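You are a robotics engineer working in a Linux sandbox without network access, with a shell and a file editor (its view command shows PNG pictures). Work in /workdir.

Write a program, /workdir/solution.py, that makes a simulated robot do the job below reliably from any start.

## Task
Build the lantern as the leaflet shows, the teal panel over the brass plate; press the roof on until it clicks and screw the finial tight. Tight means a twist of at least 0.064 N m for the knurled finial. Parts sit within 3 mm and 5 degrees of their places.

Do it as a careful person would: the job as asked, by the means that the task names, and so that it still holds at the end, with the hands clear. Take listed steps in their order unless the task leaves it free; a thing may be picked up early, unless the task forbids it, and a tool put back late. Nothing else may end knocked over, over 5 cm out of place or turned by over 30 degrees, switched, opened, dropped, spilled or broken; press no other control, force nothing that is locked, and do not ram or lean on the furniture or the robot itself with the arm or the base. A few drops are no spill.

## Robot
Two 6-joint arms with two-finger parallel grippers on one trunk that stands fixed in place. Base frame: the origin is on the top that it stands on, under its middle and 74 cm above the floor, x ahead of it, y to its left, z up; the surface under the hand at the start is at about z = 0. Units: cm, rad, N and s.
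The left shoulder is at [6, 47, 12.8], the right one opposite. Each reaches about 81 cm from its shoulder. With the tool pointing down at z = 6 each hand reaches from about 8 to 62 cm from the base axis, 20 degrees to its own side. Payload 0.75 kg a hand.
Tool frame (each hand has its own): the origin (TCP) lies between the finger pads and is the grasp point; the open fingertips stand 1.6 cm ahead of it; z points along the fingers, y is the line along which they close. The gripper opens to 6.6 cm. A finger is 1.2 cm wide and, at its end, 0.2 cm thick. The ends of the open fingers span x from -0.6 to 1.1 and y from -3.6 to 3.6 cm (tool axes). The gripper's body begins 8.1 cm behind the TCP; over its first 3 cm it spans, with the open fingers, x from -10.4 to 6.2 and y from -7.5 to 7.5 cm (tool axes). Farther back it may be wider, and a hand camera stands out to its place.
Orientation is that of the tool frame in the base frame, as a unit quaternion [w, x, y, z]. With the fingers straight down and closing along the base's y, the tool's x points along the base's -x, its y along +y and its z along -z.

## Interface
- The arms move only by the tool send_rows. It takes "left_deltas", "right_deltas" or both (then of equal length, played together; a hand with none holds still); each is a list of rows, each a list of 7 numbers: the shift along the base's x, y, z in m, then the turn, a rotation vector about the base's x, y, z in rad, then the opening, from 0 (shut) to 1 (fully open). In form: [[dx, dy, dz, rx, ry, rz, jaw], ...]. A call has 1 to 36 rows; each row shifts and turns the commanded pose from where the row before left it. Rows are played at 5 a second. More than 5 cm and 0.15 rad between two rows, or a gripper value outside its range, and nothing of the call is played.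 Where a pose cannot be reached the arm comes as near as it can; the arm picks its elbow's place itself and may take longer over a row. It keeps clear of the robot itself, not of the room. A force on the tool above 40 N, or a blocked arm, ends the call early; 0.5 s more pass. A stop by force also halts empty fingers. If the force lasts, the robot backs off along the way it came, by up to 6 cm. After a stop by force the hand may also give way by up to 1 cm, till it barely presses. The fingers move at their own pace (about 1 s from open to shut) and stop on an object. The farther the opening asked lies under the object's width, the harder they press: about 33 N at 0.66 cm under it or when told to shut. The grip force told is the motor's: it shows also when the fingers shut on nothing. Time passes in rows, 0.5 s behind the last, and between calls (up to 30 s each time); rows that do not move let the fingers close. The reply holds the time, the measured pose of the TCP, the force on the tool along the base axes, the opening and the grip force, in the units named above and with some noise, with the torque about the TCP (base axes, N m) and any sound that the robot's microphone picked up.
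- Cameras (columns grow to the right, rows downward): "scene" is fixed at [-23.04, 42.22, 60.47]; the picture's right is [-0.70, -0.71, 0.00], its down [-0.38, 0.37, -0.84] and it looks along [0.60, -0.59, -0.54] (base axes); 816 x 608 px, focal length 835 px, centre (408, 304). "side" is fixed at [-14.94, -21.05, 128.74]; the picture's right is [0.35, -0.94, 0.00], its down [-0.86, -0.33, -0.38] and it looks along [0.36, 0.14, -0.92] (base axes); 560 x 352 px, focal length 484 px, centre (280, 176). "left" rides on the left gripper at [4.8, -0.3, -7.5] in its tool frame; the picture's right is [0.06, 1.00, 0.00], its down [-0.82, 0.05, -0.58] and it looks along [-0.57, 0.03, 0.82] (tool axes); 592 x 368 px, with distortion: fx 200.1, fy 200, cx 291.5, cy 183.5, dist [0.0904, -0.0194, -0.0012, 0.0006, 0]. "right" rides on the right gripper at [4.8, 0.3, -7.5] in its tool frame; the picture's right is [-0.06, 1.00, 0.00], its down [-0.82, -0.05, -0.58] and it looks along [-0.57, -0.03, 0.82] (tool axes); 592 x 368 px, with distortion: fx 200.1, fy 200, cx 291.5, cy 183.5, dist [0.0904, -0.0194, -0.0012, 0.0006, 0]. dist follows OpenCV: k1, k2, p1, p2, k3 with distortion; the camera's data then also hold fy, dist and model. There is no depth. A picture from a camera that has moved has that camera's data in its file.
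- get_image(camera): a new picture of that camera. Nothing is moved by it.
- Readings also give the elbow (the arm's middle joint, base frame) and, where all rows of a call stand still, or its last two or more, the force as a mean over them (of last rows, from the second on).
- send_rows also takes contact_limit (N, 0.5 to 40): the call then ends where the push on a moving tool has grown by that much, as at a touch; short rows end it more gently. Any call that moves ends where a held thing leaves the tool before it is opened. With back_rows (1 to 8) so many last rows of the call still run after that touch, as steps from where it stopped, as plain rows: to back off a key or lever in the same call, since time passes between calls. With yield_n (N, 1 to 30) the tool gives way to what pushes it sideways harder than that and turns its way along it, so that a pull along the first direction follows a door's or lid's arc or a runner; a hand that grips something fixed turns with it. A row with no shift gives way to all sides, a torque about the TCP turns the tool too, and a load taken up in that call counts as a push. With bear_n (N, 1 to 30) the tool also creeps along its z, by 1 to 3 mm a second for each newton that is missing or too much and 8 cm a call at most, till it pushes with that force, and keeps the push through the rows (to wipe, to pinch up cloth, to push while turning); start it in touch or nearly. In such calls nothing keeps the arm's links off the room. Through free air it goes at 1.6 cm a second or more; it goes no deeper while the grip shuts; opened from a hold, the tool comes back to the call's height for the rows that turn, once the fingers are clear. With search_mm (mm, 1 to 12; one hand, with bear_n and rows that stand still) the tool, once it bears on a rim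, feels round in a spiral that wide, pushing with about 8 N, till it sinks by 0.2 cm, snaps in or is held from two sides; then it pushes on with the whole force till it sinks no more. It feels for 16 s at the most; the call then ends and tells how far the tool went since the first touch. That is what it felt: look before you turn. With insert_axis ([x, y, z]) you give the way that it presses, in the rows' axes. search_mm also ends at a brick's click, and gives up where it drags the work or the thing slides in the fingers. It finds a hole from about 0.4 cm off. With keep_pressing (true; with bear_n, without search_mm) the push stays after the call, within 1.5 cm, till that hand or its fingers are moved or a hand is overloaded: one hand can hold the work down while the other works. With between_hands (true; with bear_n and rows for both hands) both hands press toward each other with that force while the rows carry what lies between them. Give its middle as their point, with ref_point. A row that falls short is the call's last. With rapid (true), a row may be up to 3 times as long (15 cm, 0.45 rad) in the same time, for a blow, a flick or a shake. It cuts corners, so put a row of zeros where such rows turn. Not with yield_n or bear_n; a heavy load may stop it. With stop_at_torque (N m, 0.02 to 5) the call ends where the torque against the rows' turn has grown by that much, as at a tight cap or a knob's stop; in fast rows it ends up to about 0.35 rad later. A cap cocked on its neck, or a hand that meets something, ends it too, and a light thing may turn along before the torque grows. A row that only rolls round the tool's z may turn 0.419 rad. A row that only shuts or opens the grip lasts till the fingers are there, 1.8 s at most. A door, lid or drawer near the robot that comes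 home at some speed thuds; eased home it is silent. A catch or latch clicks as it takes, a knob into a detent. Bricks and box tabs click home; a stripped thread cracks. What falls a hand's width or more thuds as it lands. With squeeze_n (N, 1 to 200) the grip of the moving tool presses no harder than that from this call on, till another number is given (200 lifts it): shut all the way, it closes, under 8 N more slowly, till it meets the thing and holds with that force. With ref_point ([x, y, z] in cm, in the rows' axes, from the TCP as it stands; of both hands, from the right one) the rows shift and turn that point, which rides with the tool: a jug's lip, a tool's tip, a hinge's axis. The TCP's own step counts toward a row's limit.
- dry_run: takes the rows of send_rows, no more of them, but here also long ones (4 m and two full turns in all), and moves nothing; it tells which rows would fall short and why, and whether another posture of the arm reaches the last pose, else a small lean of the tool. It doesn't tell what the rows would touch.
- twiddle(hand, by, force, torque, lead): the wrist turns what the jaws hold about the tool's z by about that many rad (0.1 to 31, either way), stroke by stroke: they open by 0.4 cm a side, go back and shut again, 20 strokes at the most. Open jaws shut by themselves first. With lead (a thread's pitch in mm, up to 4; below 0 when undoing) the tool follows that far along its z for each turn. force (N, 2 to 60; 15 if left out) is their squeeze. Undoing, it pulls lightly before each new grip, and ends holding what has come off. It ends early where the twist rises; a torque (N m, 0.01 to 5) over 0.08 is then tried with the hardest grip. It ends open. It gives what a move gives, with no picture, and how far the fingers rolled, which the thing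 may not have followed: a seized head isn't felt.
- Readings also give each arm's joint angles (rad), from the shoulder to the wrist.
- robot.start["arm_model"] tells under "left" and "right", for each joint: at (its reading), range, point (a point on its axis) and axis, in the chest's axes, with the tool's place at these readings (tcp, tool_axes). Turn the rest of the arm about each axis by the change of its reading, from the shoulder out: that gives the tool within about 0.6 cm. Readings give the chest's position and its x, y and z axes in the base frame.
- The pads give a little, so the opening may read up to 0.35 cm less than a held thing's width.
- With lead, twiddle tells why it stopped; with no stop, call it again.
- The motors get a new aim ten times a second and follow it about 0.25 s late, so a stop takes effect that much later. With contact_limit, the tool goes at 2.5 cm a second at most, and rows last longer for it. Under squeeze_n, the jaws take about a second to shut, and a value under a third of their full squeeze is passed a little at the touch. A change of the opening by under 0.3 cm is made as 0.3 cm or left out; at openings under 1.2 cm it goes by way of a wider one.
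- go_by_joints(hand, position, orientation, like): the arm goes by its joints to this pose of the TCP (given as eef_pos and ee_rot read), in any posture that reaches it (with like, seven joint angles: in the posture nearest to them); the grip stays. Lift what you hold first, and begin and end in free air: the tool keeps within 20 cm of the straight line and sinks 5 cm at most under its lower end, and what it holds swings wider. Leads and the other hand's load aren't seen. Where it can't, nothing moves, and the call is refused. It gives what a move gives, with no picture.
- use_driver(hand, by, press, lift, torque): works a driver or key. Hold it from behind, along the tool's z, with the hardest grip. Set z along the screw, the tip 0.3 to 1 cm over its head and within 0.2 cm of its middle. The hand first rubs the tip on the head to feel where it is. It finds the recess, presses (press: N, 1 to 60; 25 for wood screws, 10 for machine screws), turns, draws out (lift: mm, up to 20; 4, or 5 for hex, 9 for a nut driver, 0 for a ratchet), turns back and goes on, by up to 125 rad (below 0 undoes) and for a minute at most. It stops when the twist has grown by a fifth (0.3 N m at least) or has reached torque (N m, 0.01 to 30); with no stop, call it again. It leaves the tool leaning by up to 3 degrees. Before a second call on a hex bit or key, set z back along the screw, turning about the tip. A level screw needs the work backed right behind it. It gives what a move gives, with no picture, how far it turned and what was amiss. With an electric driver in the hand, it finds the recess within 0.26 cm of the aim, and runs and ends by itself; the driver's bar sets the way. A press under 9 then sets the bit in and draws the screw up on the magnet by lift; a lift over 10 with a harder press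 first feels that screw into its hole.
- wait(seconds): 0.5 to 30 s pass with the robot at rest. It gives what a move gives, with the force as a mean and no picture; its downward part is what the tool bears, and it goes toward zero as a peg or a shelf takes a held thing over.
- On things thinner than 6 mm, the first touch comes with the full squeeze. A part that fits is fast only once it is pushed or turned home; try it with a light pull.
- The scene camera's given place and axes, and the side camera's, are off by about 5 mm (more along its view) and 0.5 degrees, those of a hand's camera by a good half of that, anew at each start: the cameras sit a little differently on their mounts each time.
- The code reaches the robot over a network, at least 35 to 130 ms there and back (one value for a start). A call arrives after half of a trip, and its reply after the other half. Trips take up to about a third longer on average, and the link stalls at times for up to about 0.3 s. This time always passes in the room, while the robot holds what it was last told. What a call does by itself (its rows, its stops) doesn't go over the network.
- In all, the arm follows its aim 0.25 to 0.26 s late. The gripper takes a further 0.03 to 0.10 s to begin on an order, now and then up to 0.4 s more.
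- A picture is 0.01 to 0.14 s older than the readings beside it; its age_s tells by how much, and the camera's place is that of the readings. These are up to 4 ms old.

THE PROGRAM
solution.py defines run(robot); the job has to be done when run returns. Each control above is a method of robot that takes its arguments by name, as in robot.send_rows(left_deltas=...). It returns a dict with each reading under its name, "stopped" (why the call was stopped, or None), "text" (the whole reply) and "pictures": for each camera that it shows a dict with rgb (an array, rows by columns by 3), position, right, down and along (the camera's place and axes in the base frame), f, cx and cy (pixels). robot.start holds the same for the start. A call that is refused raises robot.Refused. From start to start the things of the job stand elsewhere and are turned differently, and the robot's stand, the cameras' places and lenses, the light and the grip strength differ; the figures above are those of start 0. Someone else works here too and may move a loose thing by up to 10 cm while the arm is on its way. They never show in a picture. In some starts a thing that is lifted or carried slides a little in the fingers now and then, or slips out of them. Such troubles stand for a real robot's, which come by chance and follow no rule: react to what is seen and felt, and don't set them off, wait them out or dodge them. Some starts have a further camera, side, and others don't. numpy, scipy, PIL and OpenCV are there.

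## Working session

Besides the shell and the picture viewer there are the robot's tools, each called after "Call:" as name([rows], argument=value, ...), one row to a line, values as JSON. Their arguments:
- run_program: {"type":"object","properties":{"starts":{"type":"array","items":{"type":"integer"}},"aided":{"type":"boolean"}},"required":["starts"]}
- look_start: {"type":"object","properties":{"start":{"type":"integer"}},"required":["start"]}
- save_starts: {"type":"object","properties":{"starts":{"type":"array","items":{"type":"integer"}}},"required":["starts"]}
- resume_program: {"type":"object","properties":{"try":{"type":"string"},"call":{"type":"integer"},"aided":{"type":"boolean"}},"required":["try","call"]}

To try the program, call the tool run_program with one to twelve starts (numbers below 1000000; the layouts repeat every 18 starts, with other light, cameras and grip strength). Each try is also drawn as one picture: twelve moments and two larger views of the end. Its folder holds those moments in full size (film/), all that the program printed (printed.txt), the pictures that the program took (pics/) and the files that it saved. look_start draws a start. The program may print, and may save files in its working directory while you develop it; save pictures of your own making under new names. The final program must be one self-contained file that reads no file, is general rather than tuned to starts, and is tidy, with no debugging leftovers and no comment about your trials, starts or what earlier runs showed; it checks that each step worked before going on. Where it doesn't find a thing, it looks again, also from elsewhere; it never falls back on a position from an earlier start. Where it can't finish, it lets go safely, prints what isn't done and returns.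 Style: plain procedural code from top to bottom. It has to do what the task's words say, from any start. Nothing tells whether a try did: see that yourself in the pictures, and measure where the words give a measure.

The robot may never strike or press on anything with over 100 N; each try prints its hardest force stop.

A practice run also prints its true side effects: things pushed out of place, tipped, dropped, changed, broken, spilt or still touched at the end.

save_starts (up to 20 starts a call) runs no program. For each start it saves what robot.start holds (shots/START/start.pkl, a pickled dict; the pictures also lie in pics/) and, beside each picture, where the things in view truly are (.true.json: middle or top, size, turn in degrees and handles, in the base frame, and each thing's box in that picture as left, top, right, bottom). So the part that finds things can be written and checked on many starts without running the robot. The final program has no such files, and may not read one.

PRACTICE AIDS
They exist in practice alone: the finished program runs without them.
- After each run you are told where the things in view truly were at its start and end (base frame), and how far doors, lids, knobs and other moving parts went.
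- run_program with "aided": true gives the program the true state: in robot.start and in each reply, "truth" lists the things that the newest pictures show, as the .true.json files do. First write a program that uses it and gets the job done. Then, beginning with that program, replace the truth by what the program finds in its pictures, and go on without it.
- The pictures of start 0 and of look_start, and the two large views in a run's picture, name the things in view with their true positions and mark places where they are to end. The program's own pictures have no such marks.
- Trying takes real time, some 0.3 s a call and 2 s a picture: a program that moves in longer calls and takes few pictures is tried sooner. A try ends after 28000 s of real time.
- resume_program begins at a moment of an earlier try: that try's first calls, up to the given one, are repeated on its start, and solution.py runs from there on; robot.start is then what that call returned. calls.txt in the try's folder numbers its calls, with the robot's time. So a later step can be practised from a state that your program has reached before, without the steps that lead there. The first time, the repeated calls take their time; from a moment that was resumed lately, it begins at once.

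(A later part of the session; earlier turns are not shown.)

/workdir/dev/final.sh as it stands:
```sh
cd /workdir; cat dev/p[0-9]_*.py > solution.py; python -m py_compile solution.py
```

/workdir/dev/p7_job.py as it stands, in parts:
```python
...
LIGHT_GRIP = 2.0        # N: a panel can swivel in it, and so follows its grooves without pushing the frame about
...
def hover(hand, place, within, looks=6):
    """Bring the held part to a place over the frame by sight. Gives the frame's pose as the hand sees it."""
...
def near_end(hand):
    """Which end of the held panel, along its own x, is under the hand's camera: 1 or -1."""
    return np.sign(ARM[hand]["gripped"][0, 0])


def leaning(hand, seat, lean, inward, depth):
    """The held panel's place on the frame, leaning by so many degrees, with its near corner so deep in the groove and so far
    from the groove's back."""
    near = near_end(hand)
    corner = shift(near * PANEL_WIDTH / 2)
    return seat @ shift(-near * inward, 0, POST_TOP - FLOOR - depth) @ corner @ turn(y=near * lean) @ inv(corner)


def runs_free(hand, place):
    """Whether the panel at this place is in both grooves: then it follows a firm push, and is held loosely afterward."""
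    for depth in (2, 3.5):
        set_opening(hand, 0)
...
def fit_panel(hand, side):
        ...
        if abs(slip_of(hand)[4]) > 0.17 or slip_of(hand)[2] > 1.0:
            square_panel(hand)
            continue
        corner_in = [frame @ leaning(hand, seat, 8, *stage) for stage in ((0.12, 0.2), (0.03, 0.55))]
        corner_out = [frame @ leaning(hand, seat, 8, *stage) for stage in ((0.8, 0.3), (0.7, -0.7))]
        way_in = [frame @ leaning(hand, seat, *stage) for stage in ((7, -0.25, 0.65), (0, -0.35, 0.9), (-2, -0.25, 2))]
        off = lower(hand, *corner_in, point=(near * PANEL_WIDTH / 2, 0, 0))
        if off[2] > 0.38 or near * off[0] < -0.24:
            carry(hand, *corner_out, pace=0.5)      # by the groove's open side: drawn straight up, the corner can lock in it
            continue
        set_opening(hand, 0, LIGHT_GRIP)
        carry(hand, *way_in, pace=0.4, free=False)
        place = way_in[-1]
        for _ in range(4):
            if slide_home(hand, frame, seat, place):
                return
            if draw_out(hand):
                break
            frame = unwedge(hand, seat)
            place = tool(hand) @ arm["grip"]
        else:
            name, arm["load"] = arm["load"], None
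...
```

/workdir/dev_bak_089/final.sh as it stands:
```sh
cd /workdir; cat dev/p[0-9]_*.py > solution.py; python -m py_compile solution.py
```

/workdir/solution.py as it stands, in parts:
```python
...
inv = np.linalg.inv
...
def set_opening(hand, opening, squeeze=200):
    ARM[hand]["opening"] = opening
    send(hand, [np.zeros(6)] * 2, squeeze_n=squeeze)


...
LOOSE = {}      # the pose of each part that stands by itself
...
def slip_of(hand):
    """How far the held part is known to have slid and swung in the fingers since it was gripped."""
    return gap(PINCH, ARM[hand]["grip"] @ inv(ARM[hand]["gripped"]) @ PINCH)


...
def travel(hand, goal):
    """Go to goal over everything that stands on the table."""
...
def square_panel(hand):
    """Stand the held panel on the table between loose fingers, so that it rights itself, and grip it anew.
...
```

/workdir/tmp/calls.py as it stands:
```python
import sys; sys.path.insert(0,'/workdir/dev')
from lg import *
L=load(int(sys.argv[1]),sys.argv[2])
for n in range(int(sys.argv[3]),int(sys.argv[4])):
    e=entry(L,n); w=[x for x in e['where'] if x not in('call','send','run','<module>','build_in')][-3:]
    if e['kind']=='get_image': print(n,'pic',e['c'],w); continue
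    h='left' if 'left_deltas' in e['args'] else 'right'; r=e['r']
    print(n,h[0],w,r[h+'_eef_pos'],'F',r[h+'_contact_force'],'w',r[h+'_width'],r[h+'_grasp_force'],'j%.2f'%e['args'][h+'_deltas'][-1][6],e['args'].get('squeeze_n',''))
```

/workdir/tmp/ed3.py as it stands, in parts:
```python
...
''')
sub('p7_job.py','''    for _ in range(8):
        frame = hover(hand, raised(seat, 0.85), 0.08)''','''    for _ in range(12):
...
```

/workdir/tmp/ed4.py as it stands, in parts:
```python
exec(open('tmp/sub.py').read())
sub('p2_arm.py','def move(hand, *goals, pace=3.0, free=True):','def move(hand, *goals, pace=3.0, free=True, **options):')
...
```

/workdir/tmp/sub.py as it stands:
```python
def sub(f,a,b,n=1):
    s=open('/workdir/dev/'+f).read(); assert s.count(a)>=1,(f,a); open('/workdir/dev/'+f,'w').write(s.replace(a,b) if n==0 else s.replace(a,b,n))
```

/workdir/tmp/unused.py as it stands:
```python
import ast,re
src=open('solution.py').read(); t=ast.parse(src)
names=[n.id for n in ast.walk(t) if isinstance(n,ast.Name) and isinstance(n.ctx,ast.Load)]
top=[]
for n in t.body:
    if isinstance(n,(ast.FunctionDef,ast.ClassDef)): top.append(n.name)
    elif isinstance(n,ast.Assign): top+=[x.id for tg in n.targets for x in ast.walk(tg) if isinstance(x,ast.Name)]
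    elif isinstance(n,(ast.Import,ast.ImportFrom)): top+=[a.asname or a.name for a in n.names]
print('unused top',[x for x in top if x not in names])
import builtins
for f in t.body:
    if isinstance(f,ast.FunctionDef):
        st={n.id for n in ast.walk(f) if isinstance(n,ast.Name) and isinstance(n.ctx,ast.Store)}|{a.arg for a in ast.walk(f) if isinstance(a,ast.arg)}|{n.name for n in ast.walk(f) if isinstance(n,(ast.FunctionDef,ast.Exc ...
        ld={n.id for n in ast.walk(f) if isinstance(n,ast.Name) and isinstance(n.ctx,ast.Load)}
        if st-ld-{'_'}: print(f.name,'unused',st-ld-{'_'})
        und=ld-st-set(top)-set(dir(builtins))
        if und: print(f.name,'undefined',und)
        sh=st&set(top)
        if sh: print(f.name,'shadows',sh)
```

Call:
run_program(starts=[196,197,198,199,200,201,202,203,204,205,206,207])

```text
start 196: the program ran to its end; ended at 528 s after 322 calls; force stops 0; side effects: none; picture: runs/089_start196/film.png
truly, at the start (base frame, cm): lantern frame middle [30.1, -1.8, 4.8], turned -4.0 degrees; teal lantern panel middle [38.0, 21.5, 4.5], turned -90.0 degrees; pink lantern panel middle [27.7, 21.5, 4.5], turned -90.0 degrees; brown lantern panel middle [42.7, 21.4, 4.5], turned -90.0 degrees; gold lantern panel middle [32.7, 21.5, 4.5], turned -90.0 degrees; battery candle middle [26.7, -23.4, 3.9], turned -91.0 degrees; lantern roof middle [36.6, -30.6, 3.2], turned -91.0 degrees; knurled finial middle [26.1, -32.4, 2.1], turned -91.0 degrees; panel tray middle [35.4, 21.5, 0.9], turned -90.0 degrees; lantern tray middle [32.1, -29.5, 0.6], turned -91.0 degrees; fretwork lantern leaflet middle [60.4, -4.5, 13.3], turned -90.0 degrees; pink t-shirt middle [31.5, 50.7, 2.2], its own corners (two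 of the hem, then the upper outer ends) [[33.8, 45.7, 0.3], [30.9, 51.1, 0.2], [37.7, 54.0, 0.1], [20.0, 46.3, 0.2]], the middle of its top edge [28.0, 55.2, 0.2], 22% lying open
truly, at the end (base frame, cm): lantern frame middle [15.2, -0.9, 4.8], turned -59.0 degrees; teal lantern panel middle [12.4, -2.6, 5.6], turned -59.0 degrees; pink lantern panel middle [17.1, -3.8, 5.6], turned 31.0 degrees; brown lantern panel middle [18.3, 0.8, 5.6], turned -59.0 degrees; gold lantern panel middle [13.6, 2.1, 5.6], turned 31.0 degrees; battery candle middle [15.3, -0.9, 5.0], turned -61.0 degrees; lantern roof middle [15.3, -0.9, 11.6], turned -59.0 degrees; knurled finial middle [15.3, -0.9, 14.9], turned 105.0 degrees; lantern tray middle [32.1, -29.5, 0.6], turned -91.0 degrees; panel tray middle [35.3, 21.5, 0.9], turned -90.0 degrees; pink t-shirt middle [31.5, 50.7, 2.2], its own corners (two of the hem, then the upper outer ends) [[33.8, 45.7, 0.3], [30.9, 51.1, 0.2], [37.7, 54.0, 0.1], [20.0, 46.3, 0.2]], the middle of its top edge [28.0, 55.2, 0.2], 22% lying open; fretwork lantern leaflet middle [60.4, -4.5, 13.3], turned -90.0 degrees
The lantern is built.
real 352 s, cpu 30 s

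start 197: the program ran to its end; ended at 507 s after 324 calls; force stops 0; side effects: none; picture: runs/089_start197/film.png
truly, at the start (base frame, cm): lantern frame middle [33.1, -3.1, 4.8], turned -153.0 degrees; teal lantern panel middle [36.1, 23.3, 4.5], turned -90.0 degrees; pink lantern panel middle [25.8, 23.3, 4.5], turned -90.0 degrees; brown lantern panel middle [40.8, 23.3, 4.5], turned -90.0 degrees; gold lantern panel middle [30.8, 23.3, 4.5], turned -90.0 degrees; battery candle middle [28.6, -23.4, 3.9], turned -87.0 degrees; lantern roof middle [39.0, -29.9, 3.2], turned -87.0 degrees; knurled finial middle [28.6, -32.4, 2.1], turned -87.0 degrees; panel tray middle [33.5, 23.3, 0.9], turned -90.0 degrees; lantern tray middle [34.4, -29.1, 0.6], turned -87.0 degrees; fretwork lantern leaflet middle [60.4, -7.0, 13.3], turned -93.0 degrees; pink t-shirt middle [31.5, 50.7, 2.2], its own corners (two of the hem, then the upper outer ends) [[33.8, 45.7, 0.3], [30.9, 51.1, 0.2], [37.7, 54.0, 0.1], [20.0, 46.3, 0.2]], the middle of its top edge [28.0, 55.2, 0.2], 22% lying open
truly, at the end (base frame, cm): lantern frame middle [15.5, -0.1, 4.8], turned -152.0 degrees; teal lantern panel middle [13.9, 2.9, 5.6], turned 28.0 degrees; pink lantern panel middle [12.5, -1.8, 5.6], turned -62.0 degrees; brown lantern panel middle [17.2, -3.1, 5.6], turned 28.0 degrees; gold lantern panel middle [18.6, 1.5, 5.6], turned -62.0 degrees; battery candle middle [15.5, -0.2, 5.0], turned -58.0 degrees; lantern roof middle [15.5, -0.1, 11.6], turned -62.0 degrees; knurled finial middle [15.5, -0.1, 14.9], turned 118.0 degrees; lantern tray middle [34.4, -29.1, 0.6], turned -87.0 degrees; panel tray middle [33.3, 23.3, 0.9], turned -90.0 degrees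; pink t-shirt middle [31.5, 50.7, 2.2], its own corners (two of the hem, then the upper outer ends) [[33.8, 45.7, 0.3], [30.9, 51.1, 0.2], [37.7, 54.0, 0.1], [20.0, 46.3, 0.2]], the middle of its top edge [28.0, 55.2, 0.2], 22% lying open; fretwork lantern leaflet middle [60.4, -7.0, 13.3], turned -93.0 degrees
The lantern is built.
real 352 s, cpu 31 s

start 198: the program ran to its end; ended at 555 s after 339 calls; force stops 0; side effects: none; picture: runs/089_start198/film.png
truly, at the start (base frame, cm): lantern frame middle [26.9, -8.7, 4.8], turned 23.0 degrees; teal lantern panel middle [36.8, 16.5, 4.5], turned -98.0 degrees; pink lantern panel middle [26.6, 17.9, 4.5], turned -98.0 degrees; brown lantern panel middle [41.5, 15.9, 4.5], turned -98.0 degrees; gold lantern panel middle [31.6, 17.3, 4.5], turned -98.0 degrees; battery candle middle [27.1, -28.5, 3.9], turned -87.0 degrees; lantern roof middle [37.5, -34.9, 3.2], turned -87.0 degrees; knurled finial middle [27.1, -37.5, 2.1], turned -87.0 degrees; panel tray middle [34.2, 16.9, 0.9], turned -98.0 degrees; lantern tray middle [32.9, -34.2, 0.6], turned -87.0 degrees; fretwork lantern leaflet middle [59.8, -5.7, 13.3], turned -90.0 degrees
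truly, at the end (base frame, cm): lantern frame middle [15.2, 0.2, 4.8], turned 46.0 degrees; teal lantern panel middle [17.6, -2.2, 5.6], turned 46.0 degrees; pink lantern panel middle [17.6, 2.7, 5.6], turned -44.0 degrees; brown lantern panel middle [12.7, 2.6, 5.6], turned 46.0 degrees; gold lantern panel middle [12.8, -2.2, 5.6], turned -44.0 degrees; battery candle middle [15.1, 0.2, 5.0], turned -42.0 degrees; lantern roof middle [15.2, 0.2, 11.6], turned -44.0 degrees; knurled finial middle [15.2, 0.2, 14.9], turned 133.0 degrees; lantern tray middle [32.9, -34.2, 0.6], turned -87.0 degrees; panel tray middle [34.2, 16.9, 0.9], turned -98.0 degrees; pink t-shirt middle [31.5, 50.7, 2.2], its own corners (two of the hem, then the upper outer ends) [[33.8, 45.6, 0.3], [30.9, 51.1, 0.2], [37.7, 53.9, 0.1], [20.0, 46.3, 0.2]], the middle of its top edge [28.0, 55.2, 0.2], 22% lying open; fretwork lantern leaflet middle [59.8, -5.7, 13.3], turned -90.0 degrees
The lantern is built.
real 373 s, cpu 36 s

start 199: the program ran to its end; ended at 625 s after 413 calls; force stops 0; side effects: none; picture: runs/089_start199/film.png
truly, at the start (base frame, cm): lantern frame middle [29.9, -2.0, 4.8], turned -14.0 degrees; teal lantern panel middle [36.4, 24.1, 4.5], turned -95.0 degrees; pink lantern panel middle [26.2, 25.0, 4.5], turned -95.0 degrees; brown lantern panel middle [41.1, 23.7, 4.5], turned -95.0 degrees; gold lantern panel middle [31.2, 24.5, 4.5], turned -95.0 degrees; battery candle middle [28.9, -18.4, 3.9], turned -87.0 degrees; lantern roof middle [39.2, -24.9, 3.2], turned -87.0 degrees; knurled finial middle [28.8, -27.4, 2.1], turned -87.0 degrees; panel tray middle [33.8, 24.3, 0.9], turned -95.0 degrees; lantern tray middle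 [34.7, -24.1, 0.6], turned -87.0 degrees; fretwork lantern leaflet middle [60.5, -0.8, 13.3], turned -92.0 degrees; pink t-shirt middle [31.5, 50.7, 2.2], its own corners (two of the hem, then the upper outer ends) [[33.8, 45.6, 0.3], [30.9, 51.1, 0.2], [37.7, 53.9, 0.1], [20.0, 46.3, 0.2]], the middle of its top edge [28.0, 55.2, 0.2], 22% lying open
truly, at the end (base frame, cm): lantern frame middle [14.4, 0.9, 4.8], turned -49.0 degrees; teal lantern panel middle [11.8, -1.3, 5.6], turned -48.0 degrees; pink lantern panel middle [16.7, -1.6, 5.6], turned 41.0 degrees; brown lantern panel middle [17.0, 3.3, 5.6], turned -49.0 degrees; gold lantern panel middle [12.2, 3.5, 5.6], turned 41.0 degrees; battery candle middle [14.4, 1.0, 5.0], turned -41.0 degrees; lantern roof middle [14.5, 1.0, 11.6], turned -49.0 degrees; knurled finial middle [14.5, 1.0, 14.9], turned 134.0 degrees; lantern tray middle [34.7, -24.1, 0.6], turned -87.0 degrees; panel tray middle [33.8, 24.3, 0.9], turned -95.0 degrees; pink t-shirt middle [31.5, 50.7, 2.2], its own corners (two of the hem, then the upper outer ends) [[33.8, 45.6, 0.3], [30.9, 51.1, 0.2], [37.7, 53.9, 0.1], [20.0, 46.3, 0.2]], the middle of its top edge [28.0, 55.2, 0.2], 22% lying open; fretwork lantern leaflet middle [60.5, -0.8, 13.3], turned -92.0 degrees
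The lantern is built.
real 439 s, cpu 45 s

start 200: the program ran to its end; ended at 556 s after 336 calls; force stops 0; side effects: none; picture: runs/089_start200/film.png
truly, at the start (base frame, cm): lantern frame middle [28.4, -5.2, 4.8], turned -155.0 degrees; teal lantern panel middle [38.3, 19.7, 4.5], turned -90.0 degrees; pink lantern panel middle [28.0, 19.7, 4.5], turned -90.0 degrees; brown lantern panel middle [43.0, 19.8, 4.5], turned -90.0 degrees; gold lantern panel middle [33.0, 19.7, 4.5], turned -90.0 degrees; battery candle middle [28.2, -29.1, 3.9], turned -85.0 degrees; lantern roof middle [38.8, -35.1, 3.2], turned -85.0 degrees; knurled finial middle [28.6, -38.1, 2.1], turned -85.0 degrees; panel tray middle [35.6, 19.7, 0.9], turned -90.0 degrees; lantern tray middle [34.3, -34.6, 0.6], turned -85.0 degrees; fretwork lantern leaflet middle [59.6, -10.2, 13.3], turned -90.0 degrees; pink t-shirt middle [31.5, 45.7, 2.2], its own corners (two of the hem, then the upper outer ends) [[33.8, 40.6, 0.3], [30.9, 46.1, 0.2], [37.7, 48.9, 0.1], [20.0, 41.3, 0.2]], the middle of its top edge [28.0, 50.2, 0.2], 22% lying open
truly, at the end (base frame, cm): lantern frame middle [16.7, 0.1, 4.8], turned -141.0 degrees; teal lantern panel middle [14.6, 2.7, 5.6], turned 39.0 degrees; pink lantern panel middle [14.1, -2.1, 5.6], turned -52.0 degrees; brown lantern panel middle [18.9, -2.6, 5.6], turned 39.0 degrees; gold lantern panel middle [19.5, 2.2, 5.6], turned -51.0 degrees; battery candle middle [16.7, 0.0, 5.0], turned -47.0 degrees; lantern roof middle [16.7, 0.1, 11.6], turned -51.0 degrees; knurled finial middle [16.7, 0.1, 14.9], turned 133.0 degrees; lantern tray middle [34.3, -34.6, 0.6], turned -85.0 degrees; panel tray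 middle [35.6, 19.7, 0.9], turned -90.0 degrees; pink t-shirt middle [31.5, 45.7, 2.2], its own corners (two of the hem, then the upper outer ends) [[33.8, 40.6, 0.3], [30.9, 46.1, 0.2], [37.7, 48.9, 0.1], [20.0, 41.3, 0.2]], the middle of its top edge [28.0, 50.2, 0.2], 22% lying open; fretwork lantern leaflet middle [59.6, -10.2, 13.3], turned -90.0 degrees
The lantern is built.
real 378 s, cpu 34 s

start 201: the program ran to its end; ended at 489 s after 280 calls; force stops 0; side effects: none; picture: runs/089_start201/film.png
truly, at the start (base frame, cm): lantern frame middle [32.4, 1.5, 4.8], turned 88.0 degrees; teal lantern panel middle [37.1, 24.1, 4.5], turned -92.0 degrees; pink lantern panel middle [26.8, 24.5, 4.5], turned -92.0 degrees; brown lantern panel middle [41.8, 23.9, 4.5], turned -92.0 degrees; gold lantern panel middle [31.8, 24.3, 4.5], turned -92.0 degrees; battery candle middle [30.0, -17.1, 3.9], turned -91.0 degrees; lantern roof middle [39.9, -24.2, 3.2], turned -91.0 degrees; knurled finial middle [29.3, -26.1, 2.1], turned -91.0 degrees; panel tray middle [34.5, 24.2, 0.9], turned -92.0 degrees; lantern tray middle [35.4, -23.2, 0.6], turned -91.0 degrees; fretwork lantern leaflet middle [61.1, 14.4, 13.3], turned -91.0 degrees
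truly, at the end (base frame, cm): lantern frame middle [15.9, 0.0, 4.8], turned 24.0 degrees; teal lantern panel middle [17.3, -3.1, 5.6], turned 24.0 degrees; pink lantern panel middle [19.0, 1.4, 5.6], turned -66.0 degrees; brown lantern panel middle [14.5, 3.1, 5.6], turned 24.0 degrees; gold lantern panel middle [12.7, -1.3, 5.6], turned -66.0 degrees; battery candle middle [15.8, 0.0, 5.0], turned -64.0 degrees; lantern roof middle [15.9, 0.0, 11.6], turned -66.0 degrees; knurled finial middle [15.9, 0.0, 14.9], turned 113.0 degrees; panel tray middle [34.4, 24.2, 0.9], turned -92.0 degrees; lantern tray middle [35.4, -23.2, 0.6], turned -91.0 degrees; fretwork lantern leaflet middle [61.1, 14.4, 13.3], turned -91.0 degrees; pink t-shirt middle [31.5, 60.7, 2.2], its own corners (two of the hem, then the upper outer ends) [[33.8, 55.7, 0.3], [30.9, 61.1, 0.2], [37.7, 64.0, 0.1], [20.0, 56.3, 0.2]], the middle of its top edge [28.0, 65.2, 0.2], 22% lying open
The lantern is built.
real 317 s, cpu 28 s

start 202: the program ran to its end; ended at 554 s after 334 calls; force stops 0; side effects: none; picture: runs/089_start202/film.png
truly, at the start (base frame, cm): lantern frame middle [26.0, 0.7, 4.8], turned 66.0 degrees; teal lantern panel middle [37.9, 23.0, 4.5], turned -91.0 degrees; pink lantern panel middle [27.6, 23.1, 4.5], turned -91.0 degrees; brown lantern panel middle [42.6, 22.9, 4.5], turned -91.0 degrees; gold lantern panel middle [32.6, 23.0, 4.5], turned -91.0 degrees; battery candle middle [28.6, -21.1, 3.9], turned -84.0 degrees; lantern roof middle [39.2, -27.1, 3.2], turned -84.0 degrees; knurled finial middle [28.9, -30.1, 2.1], turned -84.0 degrees; lantern tray middle [34.6, -26.6, 0.6], turned -84.0 degrees; panel tray middle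 [35.3, 23.0, 0.9], turned -91.0 degrees; fretwork lantern leaflet middle [61.6, -5.0, 13.3], turned -90.0 degrees; pink t-shirt middle [31.5, 50.7, 2.2], its own corners (two of the hem, then the upper outer ends) [[33.8, 45.7, 0.3], [30.9, 51.1, 0.2], [37.7, 54.0, 0.1], [20.0, 46.3, 0.2]], the middle of its top edge [28.0, 55.2, 0.2], 22% lying open
truly, at the end (base frame, cm): lantern frame middle [16.1, -0.6, 4.8], turned 35.0 degrees; teal lantern panel middle [18.1, -3.4, 5.6], turned 35.0 degrees; pink lantern panel middle [19.0, 1.4, 5.6], turned -55.0 degrees; brown lantern panel middle [14.1, 2.3, 5.6], turned 35.0 degrees; gold lantern panel middle [13.3, -2.5, 5.6], turned -55.0 degrees; battery candle middle [16.1, -0.6, 5.0], turned -47.0 degrees; lantern roof middle [16.1, -0.6, 11.6], turned -55.0 degrees; knurled finial middle [16.1, -0.6, 14.9], turned 115.0 degrees; lantern tray middle [34.6, -26.6, 0.6], turned -84.0 degrees; panel tray middle [35.3, 23.0, 0.9], turned -91.0 degrees; pink t-shirt middle [31.5, 50.7, 2.2], its own corners (two of the hem, then the upper outer ends) [[33.8, 45.7, 0.3], [30.9, 51.1, 0.2], [37.7, 54.0, 0.1], [20.0, 46.3, 0.2]], the middle of its top edge [28.0, 55.2, 0.2], 22% lying open; fretwork lantern leaflet middle [61.6, -5.0, 13.3], turned -90.0 degrees
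The lantern is built.
real 377 s, cpu 34 s

start 203: the program ran to its end; ended at 470 s after 274 calls; force stops 0; side effects: none; picture: runs/089_start203/film.png
truly, at the start (base frame, cm): lantern frame middle [30.5, 0.4, 4.8], turned -15.0 degrees; teal lantern panel middle [36.2, 24.4, 4.5], turned -98.0 degrees; pink lantern panel middle [26.0, 25.9, 4.5], turned -98.0 degrees; brown lantern panel middle [40.9, 23.7, 4.5], turned -98.0 degrees; gold lantern panel middle [31.0, 25.1, 4.5], turned -98.0 degrees; battery candle middle [27.4, -17.6, 3.9], turned -80.0 degrees; lantern roof middle [38.4, -22.8, 3.2], turned -80.0 degrees; knurled finial middle [28.4, -26.5, 2.1], turned -80.0 degrees; panel tray middle [33.6, 24.7, 0.9], turned -98.0 degrees; lantern tray middle [33.8, -22.6, 0.6], turned -80.0 degrees; pink t-shirt middle [31.5, 50.7, 2.2], its own corners (two of the hem, then the upper outer ends) [[33.8, 45.7, 0.3], [30.9, 51.1, 0.2], [37.7, 54.0, 0.1], [20.0, 46.3, 0.2]], the middle of its top edge [28.0, 55.2, 0.2], 22% lying open; fretwork lantern leaflet middle [60.7, -2.4, 13.3], turned -87.0 degrees
truly, at the end (base frame, cm): lantern frame middle [16.1, 1.0, 4.8], turned -65.0 degrees; teal lantern panel middle [13.1, -0.4, 5.6], turned -65.0 degrees; pink lantern panel middle [17.6, -2.1, 5.6], turned 25.0 degrees; brown lantern panel middle [19.3, 2.5, 5.6], turned -65.0 degrees; gold lantern panel middle [14.7, 4.2, 5.6], turned 25.0 degrees; battery candle middle [16.1, 1.0, 5.0], turned -58.0 degrees; lantern roof middle [16.2, 1.0, 11.6], turned -65.0 degrees; knurled finial middle [16.2, 1.0, 14.9], turned 123.0 degrees; lantern tray middle [33.8, -22.6, 0.6], turned -80.0 degrees; panel tray middle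 [33.6, 24.7, 0.9], turned -98.0 degrees; pink t-shirt middle [31.5, 50.7, 2.2], its own corners (two of the hem, then the upper outer ends) [[33.8, 45.7, 0.3], [30.9, 51.1, 0.2], [37.7, 54.0, 0.1], [20.0, 46.3, 0.2]], the middle of its top edge [28.0, 55.2, 0.2], 22% lying open; fretwork lantern leaflet middle [60.7, -2.4, 13.3], turned -87.0 degrees
The lantern is built.
real 305 s, cpu 27 s

start 204: the program ran to its end; ended at 484 s after 288 calls; force stops 0; side effects: none; picture: runs/089_start204/film.png
truly, at the start (base frame, cm): lantern frame middle [34.2, -6.3, 4.8], turned 104.0 degrees; teal lantern panel middle [36.4, 19.2, 4.5], turned -95.0 degrees; pink lantern panel middle [26.1, 20.1, 4.5], turned -95.0 degrees; brown lantern panel middle [41.0, 18.8, 4.5], turned -95.0 degrees; gold lantern panel middle [31.1, 19.6, 4.5], turned -95.0 degrees; battery candle middle [27.0, -26.2, 3.9], turned -86.0 degrees; lantern roof middle [37.5, -32.4, 3.2], turned -86.0 degrees; knurled finial middle [27.2, -35.2, 2.1], turned -86.0 degrees; panel tray middle [33.7, 19.4, 0.9], turned -95.0 degrees; fretwork lantern leaflet middle [60.0, -9.3, 13.3], turned -89.0 degrees; lantern tray middle [33.0, -31.7, 0.6], turned -86.0 degrees; pink t-shirt middle [31.5, 45.7, 2.2], its own corners (two of the hem, then the upper outer ends) [[33.8, 40.7, 0.3], [30.9, 46.1, 0.2], [37.7, 49.0, 0.1], [20.0, 41.3, 0.2]], the middle of its top edge [28.0, 50.2, 0.2], 22% lying open
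truly, at the end (base frame, cm): lantern frame middle [16.1, 0.6, 4.8], turned 112.0 degrees; teal lantern panel middle [19.3, 1.9, 5.6], turned -68.0 degrees; pink lantern panel middle [14.8, 3.8, 5.6], turned 22.0 degrees; brown lantern panel middle [12.9, -0.7, 5.6], turned -68.0 degrees; gold lantern panel middle [17.4, -2.6, 5.6], turned 22.0 degrees; battery candle middle [16.1, 0.6, 5.0], turned -63.0 degrees; lantern roof middle [16.1, 0.6, 11.6], turned -68.0 degrees; knurled finial middle [16.1, 0.6, 14.9], turned 100.0 degrees; lantern tray middle [33.0, -31.7, 0.6], turned -86.0 degrees; panel tray middle [33.7, 19.4, 0.9], turned -95.0 degrees; pink t-shirt middle [31.5, 45.7, 2.2], its own corners (two of the hem, then the upper outer ends) [[33.8, 40.7, 0.3], [30.9, 46.1, 0.2], [37.7, 49.0, 0.1], [20.0, 41.3, 0.2]], the middle of its top edge [28.0, 50.2, 0.2], 22% lying open; fretwork lantern leaflet middle [60.0, -9.3, 13.3], turned -89.0 degrees
The lantern is built.
real 313 s, cpu 28 s

start 205: the program ran to its end; ended at 547 s after 337 calls; force stops 0; side effects: none; picture: runs/089_start205/film.png
truly, at the start (base frame, cm): lantern frame middle [26.7, 2.6, 4.8], turned -37.0 degrees; teal lantern panel middle [36.9, 27.4, 4.5], turned -86.0 degrees; pink lantern panel middle [26.7, 26.6, 4.5], turned -86.0 degrees; brown lantern panel middle [41.6, 27.7, 4.5], turned -86.0 degrees; gold lantern panel middle [31.7, 26.9, 4.5], turned -86.0 degrees; battery candle middle [28.6, -16.1, 3.9], turned -94.0 degrees; lantern roof middle [38.1, -23.8, 3.2], turned -94.0 degrees; knurled finial middle [27.4, -25.0, 2.1], turned -94.0 degrees; lantern tray middle [33.6, -22.4, 0.6], turned -94.0 degrees; fretwork lantern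 leaflet middle [60.3, 5.6, 13.3], turned -88.0 degrees; panel tray middle [34.3, 27.1, 0.9], turned -86.0 degrees
truly, at the end (base frame, cm): lantern frame middle [14.6, 0.5, 4.8], turned -67.0 degrees; teal lantern panel middle [11.4, -0.8, 5.6], turned -67.0 degrees; pink lantern panel middle [15.9, -2.6, 5.6], turned 23.0 degrees; brown lantern panel middle [17.7, 1.9, 5.6], turned -67.0 degrees; gold lantern panel middle [13.3, 3.8, 5.6], turned 23.0 degrees; battery candle middle [14.6, 0.6, 5.0], turned -72.0 degrees; lantern roof middle [14.6, 0.6, 11.6], turned -67.0 degrees; knurled finial middle [14.6, 0.6, 14.9], turned 99.0 degrees; panel tray middle [34.2, 27.1, 0.9], turned -86.0 degrees; lantern tray middle [33.6, -22.4, 0.6], turned -94.0 degrees; pink t-shirt middle [31.5, 60.7, 2.2], its own corners (two of the hem, then the upper outer ends) [[33.8, 55.7, 0.3], [30.9, 61.1, 0.2], [37.7, 64.0, 0.1], [20.0, 56.3, 0.2]], the middle of its top edge [28.0, 65.2, 0.2], 22% lying open; fretwork lantern leaflet middle [60.3, 5.6, 13.3], turned -88.0 degrees
The lantern is built.
real 380 s, cpu 38 s

start 206: the program ran to its end; ended at 501 s after 314 calls; force stops 0; side effects: none; picture: runs/089_start206/film.png
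truly, at the start (base frame, cm): lantern frame middle [34.1, 4.1, 4.8], turned 127.0 degrees; teal lantern panel middle [37.0, 30.0, 4.5], turned -89.0 degrees; pink lantern panel middle [26.7, 29.9, 4.5], turned -89.0 degrees; brown lantern panel middle [41.7, 30.0, 4.5], turned -89.0 degrees; gold lantern panel middle [31.7, 29.9, 4.5], turned -89.0 degrees; battery candle middle [27.3, -18.0, 3.9], turned -80.0 degrees; lantern roof middle [38.4, -23.3, 3.2], turned -80.0 degrees; knurled finial middle [28.3, -27.0, 2.1], turned -80.0 degrees; lantern tray middle [33.8, -23.0, 0.6], turned -80.0 degrees; panel tray middle [34.4, 29.9, 0.9], turned -89.0 degrees; fretwork lantern leaflet middle [60.5, 3.1, 13.3], turned -93.0 degrees
truly, at the end (base frame, cm): lantern frame middle [15.9, -0.4, 4.8], turned 130.0 degrees; teal lantern panel middle [18.5, 1.8, 5.6], turned -50.0 degrees; pink lantern panel middle [13.7, 2.2, 5.6], turned 40.0 degrees; brown lantern panel middle [13.2, -2.6, 5.6], turned -50.0 degrees; gold lantern panel middle [18.0, -3.1, 5.6], turned 40.0 degrees; battery candle middle [15.8, -0.5, 5.0], turned -38.0 degrees; lantern roof middle [15.9, -0.5, 11.6], turned -50.0 degrees; knurled finial middle [15.9, -0.5, 14.9], turned 139.0 degrees; panel tray middle [34.0, 30.0, 0.9], turned -89.0 degrees; lantern tray middle [33.8, -23.0, 0.6], turned -80.0 degrees; pink t-shirt middle [31.5, 60.7, 2.2], its own corners (two of the hem, then the upper outer ends) [[33.8, 55.7, 0.3], [30.9, 61.1, 0.2], [37.7, 64.0, 0.1], [20.0, 56.3, 0.2]], the middle of its top edge [28.0, 65.2, 0.2], 22% lying open; fretwork lantern leaflet middle [60.5, 3.1, 13.3], turned -93.0 degrees
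The lantern is built.
real 344 s, cpu 31 s

start 207: the program ran to its end; ended at 499 s after 286 calls; force stops 0; side effects: none; picture: runs/089_start207/film.png
truly, at the start (base frame, cm): lantern frame middle [26.4, -7.3, 4.8], turned 46.0 degrees; teal lantern panel middle [36.9, 23.3, 4.5], turned -96.0 degrees; pink lantern panel middle [26.6, 24.3, 4.5], turned -96.0 degrees; brown lantern panel middle [41.6, 22.8, 4.5], turned -96.0 degrees; gold lantern panel middle [31.6, 23.8, 4.5], turned -96.0 degrees; battery candle middle [27.5, -28.5, 3.9], turned -88.0 degrees; lantern roof middle [37.7, -35.2, 3.2], turned -88.0 degrees; knurled finial middle [27.3, -37.6, 2.1], turned -88.0 degrees; panel tray middle [34.2, 23.6, 0.9], turned -96.0 degrees; fretwork lantern leaflet middle [60.0, -9.6, 13.3], turned -89.0 degrees; lantern tray middle [33.2, -34.4, 0.6], turned -88.0 degrees
truly, at the end (base frame, cm): lantern frame middle [17.1, 0.1, 4.8], turned 43.0 degrees; teal lantern panel middle [19.3, -2.4, 5.6], turned 43.0 degrees; pink lantern panel middle [19.5, 2.5, 5.6], turned -47.0 degrees; brown lantern panel middle [14.7, 2.7, 5.6], turned 43.0 degrees; gold lantern panel middle [14.5, -2.2, 5.6], turned -47.0 degrees; battery candle middle [17.0, 0.2, 5.0], turned -45.0 degrees; lantern roof middle [17.0, 0.1, 11.6], turned -47.0 degrees; knurled finial middle [17.0, 0.1, 14.9], turned 128.0 degrees; lantern tray middle [33.2, -34.4, 0.6], turned -88.0 degrees; panel tray middle [34.2, 23.6, 0.9], turned -96.0 degrees; pink t-shirt middle [31.5, 50.7, 2.2], its own corners (two of the hem, then the upper outer ends) [[33.8, 45.7, 0.3], [30.9, 51.1, 0.2], [37.7, 54.0, 0.1], [20.0, 46.3, 0.2]], the middle of its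 top edge [28.0, 55.2, 0.2], 22% lying open; fretwork lantern leaflet middle [60.0, -9.6, 13.3], turned -89.0 degrees
The lantern is built.
real 329 s, cpu 30 s
```

```bash
cd /workdir && for s in $(seq 196 207); do f=runs/089_start$s/dbg.txt; echo "$s lower=$(grep -c ' lower ' $f) squared=$(grep -c squared $f) missed=$(grep -c missed $f) unseen=$(grep -c unseen $f) pressed=$(grep -c pressed $f) strokes=$(grep -c stroke $f) last: $(grep stroke $f | tail -1 | cut -c1-80)"; done; grep -v -E "stroke|gripped|left |lower \[" runs/089_start199/dbg.txt | cut -c1-140 | head -40
```

```text
196 lower=14 squared=0 missed=0 unseen=0 pressed=1 strokes=8 last: 319   stroke stop M -0.03 w 2.04 left -0.03
197 lower=13 squared=0 missed=0 unseen=0 pressed=1 strokes=8 last: 321   stroke stop M -0.01 w 2.08 left -0.05
198 lower=15 squared=2 missed=0 unseen=1 pressed=1 strokes=8 last: 336   stroke stop M -0.05 w 2.05 left -0.01
199 lower=19 squared=1 missed=1 unseen=0 pressed=1 strokes=8 last: 410   stroke stop M -0.08 w 2.06 left 0.06
200 lower=14 squared=0 missed=0 unseen=0 pressed=1 strokes=8 last: 333   stroke stop M -0.21 w 2.05 left -0.02
201 lower=12 squared=0 missed=1 unseen=0 pressed=1 strokes=8 last: 277   stroke stop M -0.04 w 2.05 left -0.05
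202 lower=14 squared=2 missed=1 unseen=0 pressed=1 strokes=8 last: 331   stroke stop M -0.05 w 2.07 left -0.01
203 lower=11 squared=0 missed=0 unseen=0 pressed=1 strokes=8 last: 271   stroke stop M -0.07 w 2.08 left -0.08
204 lower=11 squared=0 missed=0 unseen=0 pressed=1 strokes=8 last: 285   stroke stop M -0.12 w 2.05 left -0.05
205 lower=14 squared=2 missed=1 unseen=1 pressed=1 strokes=8 last: 334   stroke stop M -0.06 w 2.04 left -0.02
206 lower=12 squared=0 missed=0 unseen=0 pressed=1 strokes=8 last: 311   stroke stop M -0.06 w 2.05 left -0.02
207 lower=12 squared=0 missed=0 unseen=0 pressed=1 strokes=8 last: 283   stroke stop M -0.04 w 2.09 left -0.04
 22 frame at [16.69  0.29 -0.01] -45.6
 40   hover [-0.06  0.02 -0.01] grip [ 0.46 -0.01  4.45] 
 44   hover [-0.02 -0.    0.15] grip [ 0.43 -0.01  4.52] 
 76   hover [ 0.11 -0.01 -0.14] grip [0.65 0.08 7.1 ] 
 83   hover [-0.12  0.05 -0.22] grip [0.64 0.1  7.29] 
 90   hover [ 0.03 -0.   -0.15] grip [0.64 0.08 7.2 ] 
 95   hover [-0.09 -0.05  0.07] grip [0.64 0.09 7.39] 
102   hover [-0.05  0.07  0.15] grip [0.64 0.07 7.2 ] 
115   hover [-0.14  0.05 -0.15] grip [0.65 0.07 7.1 ] 
120   hover [-0.15  0.02  0.05] grip [0.65 0.04 6.91] 
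135   hover [ 0.03 -0.01 -0.02] grip [0.65 0.08 6.61] 
148   hover [-0.03  0.05 -0.02] grip [-0.21 -0.    7.75] 
157   squared [ 0.   0.  -0.1] score 1.55
169   hover [-0.02 -0.04  0.08] grip [0.32 0.02 6.77] 
200   hover [ 0.09 -0.11 -0.73] grip [0.34 0.01 7.26] 
228   hover [-0.1  -0.05 -0.18] grip [0.33 0.02 6.6 ] 
257   hover [0.15 0.02 0.04] grip [0.49 0.02 6.72] 
273 roof missed right 4.41
296    [call 296: heard: snap]
297   pressed 26 snap
318   hover [-0.03 -0.07 -0.03] grip [ 0.17 -0.01  1.95] 
401    [call 401 send_rows stopped: stopped in row 22 (right hand): the torque grew by the amount asked; the commanded pose is now the measu
410    [call 410 send_rows stopped: stopped in row 8 (right hand): the torque grew by the amount asked; the commanded pose is now the measur
412 The lantern is built.
```

View /workdir/runs/089_start199/film.png

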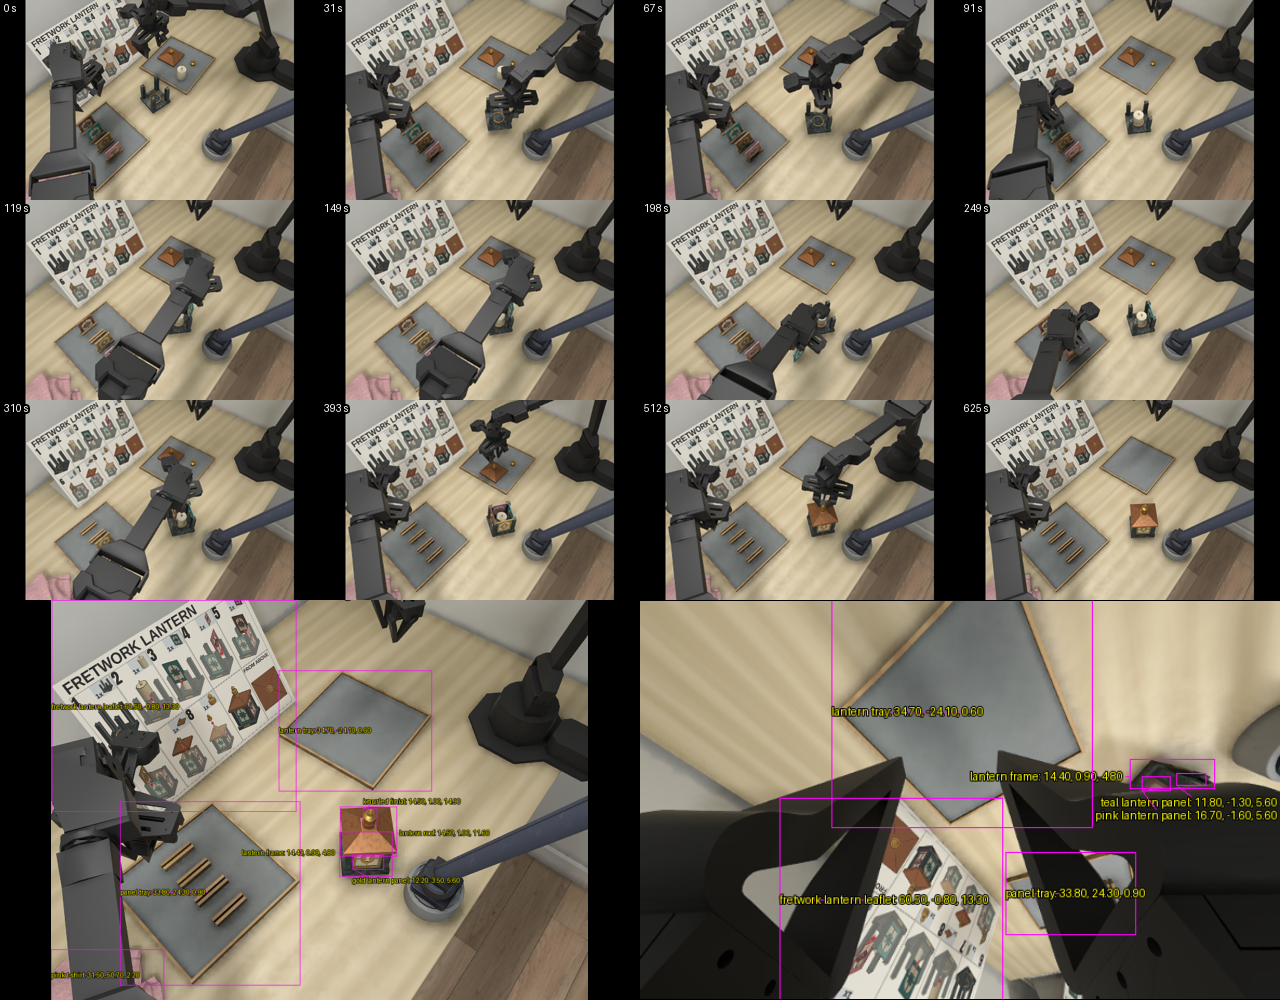

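```bash
cd /workdir && sed -n 6,30p runs/089_start199/dbg.txt | cut -c1-140; for s in 198 202 205; do echo == $s; grep -B5 -A1 -m1 squared runs/089_start$s/dbg.txt | cut -c1-120; done; python tmp/calls.py 89 199 68 100 | cut -c1-130
```

```text
 46   lower [ 0.07 -0.01  0.21] 
 49   left candle [0.01 0.02 0.12] 
 65 teal gripped left 0.2
 76   hover [ 0.11 -0.01 -0.14] grip [0.65 0.08 7.1 ] 
 78   lower [-0.25 -0.04  0.26] 
 83   hover [-0.12  0.05 -0.22] grip [0.64 0.1  7.29] 
 85   lower [-0.25 -0.14  0.24] 
 90   hover [ 0.03 -0.   -0.15] grip [0.64 0.08 7.2 ] 
 92   lower [ 0.03 -0.01  0.44] 
 95   hover [-0.09 -0.05  0.07] grip [0.64 0.09 7.39] 
 97   lower [-0.09  0.01  0.43] 
102   hover [-0.05  0.07  0.15] grip [0.64 0.07 7.2 ] 
104   lower [-0.36  0.11  0.42] 
115   hover [-0.14  0.05 -0.15] grip [0.65 0.07 7.1 ] 
117   lower [-0.24 -0.06  0.48] 
120   hover [-0.15  0.02  0.05] grip [0.65 0.04 6.91] 
122   lower [-0.28  0.01  0.47] 
135   hover [ 0.03 -0.01 -0.02] grip [0.65 0.08 6.61] 
137   lower [-1.    0.17 -0.14] 
148   hover [-0.03  0.05 -0.02] grip [-0.21 -0.    7.75] 
157   squared [ 0.   0.  -0.1] score 1.55
169   hover [-0.02 -0.04  0.08] grip [0.32 0.02 6.77] 
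171   lower [-0.07  0.05  0.04] 
175   lower [-0.06  0.05 -0.08] 
180   left teal [ 0.   -0.04  0.01] 
== 198
108 brown gripped left 0.18
113   hover [ 0.11 -0.01 -0.21] grip [0.58 0.01 6.67] 
115   lower [0.06 0.09 0.06] 
119   lower [0.74 0.2  2.11] 
122   load unseen
131   squared [1.12 0.   0.1 ] score 1.52
139   squared [-0.04  0.    0.2 ] score 1.55
== 202
 55 teal gripped left 0.17
 66   hover [-0.13 -0.01 -0.13] grip [0.21 0.   6.67] 
 68   lower [-0.22  0.04  0.23] 
 72   lower [0.1  0.2  0.75] 
 75   lower [0.07 0.17 0.78] 
 90   squared [ 0.8  0.  -0. ] score 1.44
 98   squared [ 0.  0. -0.] score 1.49
== 205
134 brown gripped left 0.18
141   hover [ 0.   -0.07  0.01] grip [0.51 0.09 6.52] 
143   lower [ 0.06 -0.06 -0.11] 
147   lower [-0.05  0.    2.07] 
150   load unseen
159   squared [0.4 0.  0.1] score 1.62
166   squared [ 0.04  0.   -0.  ] score 1.60
68 pic left ['g', 'hover', 'take_picture']
69 l ['hover', 'carry', 'move'] [14.01, -1.98, 17.4] F [0.0, -8.9, 4.2] w 0.2 29.9 j0.00 
70 pic left ['g', 'hover', 'take_picture']
71 l ['hover', 'carry', 'move'] [14.09, -1.69, 17.29] F [0.9, -5.9, 1.9] w 0.2 30.2 j0.00 
72 pic left ['g', 'hover', 'take_picture']
73 l ['hover', 'carry', 'move'] [14.07, -1.79, 17.22] F [0.9, -2.5, -0.5] w 0.2 30.1 j0.00 
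74 pic left ['g', 'hover', 'take_picture']
75 l ['hover', 'carry', 'move'] [14.01, -1.69, 17.27] F [-0.6, -2.2, -1.2] w 0.2 29.7 j0.00 
76 pic left ['g', 'hover', 'take_picture']
77 l ['lower', 'carry', 'move'] [14.1, -1.74, 16.76] F [0.9, 2.8, 1.1] w 0.2 30.1 j0.00 
78 pic left ['g', 'lower', 'take_picture']
79 l ['fit_panel', 'carry', 'move'] [14.54, -2.12, 18.09] F [0.8, -1.6, 2.4] w 0.2 29.8 j0.00 
80 l ['fit_panel', 'travel', 'move'] [13.99, -1.72, 17.25] F [0.2, 4.8, -4.3] w 0.2 30.1 j0.00 
81 pic left ['g', 'hover', 'take_picture']
82 l ['hover', 'carry', 'move'] [14.07, -1.83, 17.44] F [0.3, -4.6, -0.1] w 0.2 30.3 j0.00 
83 pic left ['g', 'hover', 'take_picture']
84 l ['lower', 'carry', 'move'] [14.02, -1.72, 16.76] F [-0.5, -1.3, 0.4] w 0.2 30.0 j0.00 
85 pic left ['g', 'lower', 'take_picture']
86 l ['fit_panel', 'carry', 'move'] [14.45, -2.08, 17.9] F [0.3, -4.4, 1.6] w 0.2 30.4 j0.00 
87 l ['fit_panel', 'travel', 'move'] [14.1, -1.76, 17.61] F [-0.1, -0.5, -2.2] w 0.2 30.4 j0.00 
88 pic left ['g', 'hover', 'take_picture']
89 l ['hover', 'carry', 'move'] [13.97, -1.73, 17.41] F [0.6, -6.3, 1.0] w 0.2 30.2 j0.00 
90 pic left ['g', 'hover', 'take_picture']
91 l ['lower', 'carry', 'move'] [13.94, -1.67, 16.66] F [-0.7, -2.3, -0.2] w 0.2 29.8 j0.00 
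92 pic left ['g', 'lower', 'take_picture']
93 l ['fit_panel', 'carry', 'move'] [14.38, -2.1, 17.65] F [0.5, -6.8, 1.7] w 0.2 30.0 j0.00 
94 l ['fit_panel', 'travel', 'move'] [13.97, -1.7, 17.81] F [-0.5, -3.6, -1.8] w 0.2 30.2 j0.00 
95 pic left ['g', 'hover', 'take_picture']
96 l ['lower', 'carry', 'move'] [13.83, -1.8, 16.86] F [-0.6, 1.8, -1.2] w 0.2 30.1 j0.00 
97 pic left ['g', 'lower', 'take_picture']
98 l ['fit_panel', 'carry', 'move'] [14.31, -2.34, 17.78] F [0.4, -5.6, 1.7] w 0.2 30.1 j0.00 
99 l ['fit_panel', 'travel', 'move'] [14.01, -1.84, 17.62] F [-0.4, 4.4, -4.9] w 0.2 30.4 j0.00 
```

```bash
cd /workdir && cat > tmp/ed5.py <<'E'
exec(open('tmp/sub.py').read())
sub('p7_job.py','''    near = near_end(hand)
    for _ in range(12):
        travel(hand, LOOSE["frame"] @ leaning(hand, seat, 8, 0.12, -1.0) @ inv(arm["grip"]))
        frame = hover(hand, leaning(hand, seat, 8, 0.12, -0.5), (0.17, 0.08))
        if abs(slip_of(hand)[4]) > 0.17 or slip_of(hand)[2] > 1.0:
            square_panel(hand)
            continue
''','''    near, misses = near_end(hand), 0
    for _ in range(16):
        travel(hand, LOOSE["frame"] @ leaning(hand, seat, 8, 0.12, -1.0) @ inv(arm["grip"]))
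        frame = hover(hand, leaning(hand, seat, 8, 0.12, -0.5), (0.17, 0.08))
        if abs(slip_of(hand)[4]) > 0.17 or slip_of(hand)[2] > 1.0 or misses == 5:
            square_panel(hand)
            misses = 0
            continue
''')
sub('p7_job.py','''the corner can lock in it
            continue
        set_opening(hand, 0, LIGHT_GRIP)
''','''the corner can lock in it
            misses += 1
            continue
        misses = 0
        set_opening(hand, 0, LIGHT_GRIP)
''')
E
python tmp/ed5.py && sh dev/final.sh && python tmp/unused.py; awk 'length>130' solution.py | wc -l; wc -l solution.py; python -c "import ast;ast.parse(open('solution.py').read())"; grep -n -i -E "open\(|pickle|truth|debug|trial|start [0-9]|earlier|TODO|_print|imwrite" solution.py; sed -n 1,30p solution.py; grep -n "#" solution.py | grep -v -- "-----" | sed 's/^\([0-9]*\):.*# /\1: /' | cut -c1-130
```

```text
unused top ['run']
0
1572 solution.py
"""Build the fretwork lantern: candle, teal, pink, brown and gold panels, roof, finial.

The parts are found by fitting their outlines to the hand cameras' pictures; the same fits tell how far the joints'
readings are off. The frame is first stood where both arms reach it. Lengths are in cm, in the base frame.
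"""
import cv2
import numpy as np
from scipy.linalg import block_diag
from scipy.ndimage import gaussian_filter1d
from scipy.spatial import ConvexHull
from scipy.spatial.transform import Rotation

inv = np.linalg.inv
norm = np.linalg.norm


class Trouble(Exception):
    """A step that can't be finished."""


class Slipped(Trouble):
    """The held part has left the fingers."""


class Astray(Trouble):
    """A place isn't where the hand sees or reaches it."""


# ---------------------------------------------------------------- poses (4 x 4, cm)

103: how far each joint trails its aim, rad
105: the robot and its latest readings
106: for each hand: its kinematics, calibration and load
160: the fingers lie level and point away from the shoulder
266: the fingertips' lead on the TCP
267: the pads' middle along the tool's x
268: the height of the trays' mats
269: the frame: its floor, its posts, and its grooves' distance from the axis
271: the roof: heights over its lower edge
272: the leaflet's order, anticlockwise from the brass plate
334: the tilt at which a part rests on its side
348: Each colour's tone (log of red / green, of blue / green and of green), and its spread in saturation, hue and brightness.
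363: brightness, red - green, blue - green
395: the black fingers in the lower corners show the colour cast
408: glare spoils the hue
452: dark edges lose their colour
466: the seventh unknown: by how many pixels the edges bloom
524: a panel's foot is hidden by its rack
536: that is nearly the table's colour, so a step in tone counts as well
549: the pose of each part that stands by itself
550: the pose on the frame of each part that is built in
551: the parts that have slipped from the fingers, and so may lie anyhow
553: covariance of the joints' offsets, the cameras' tilts and the loose poses
554: where the pads hold a part, in the tool's frame
567: degrees at the joints, mm at the tool
675: it has four like sides: keep them as they were
680: it may have fallen on the frame
697: edge-on, a panel looks like any strip of its colour
775: Places that together overlook the hand's half of the table; none of them folds the elbow back.
778: on the taking hand's side
779: where the frame waits while a part beside it is picked up
780: on the bare table, on the hand's own side
781: degrees: a round part rocks upright from the one, and the hand may lean by the other
782: as read in the grip
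783: to come with
967: the fingertips may meet the table
1084: on its long side it is lower, but looks the same edge-on
1106: N: a panel can swivel in it, and so follows its grooves without pushing the frame about
1107: rad that the wrist turns the finial between two grips
1108: how high the finial stands over the roof's collar when it is just set on
1211: deeper down, the posts hide a panel's ends
1288: held up at its far corner, it has swung its top toward the camera
1331: it has run down by itself
1354: by the groove's open side: drawn straight up, the corner can lock in it
1497: its top points away from the hand's camera
```

```bash
cd /workdir && cp -r dev dev_bak_090 && cp solution.py tmp/solution_090.py && md5sum solution.py
```

```text
e6beb520398094a3a4dae10f4678ab70  solution.py
```

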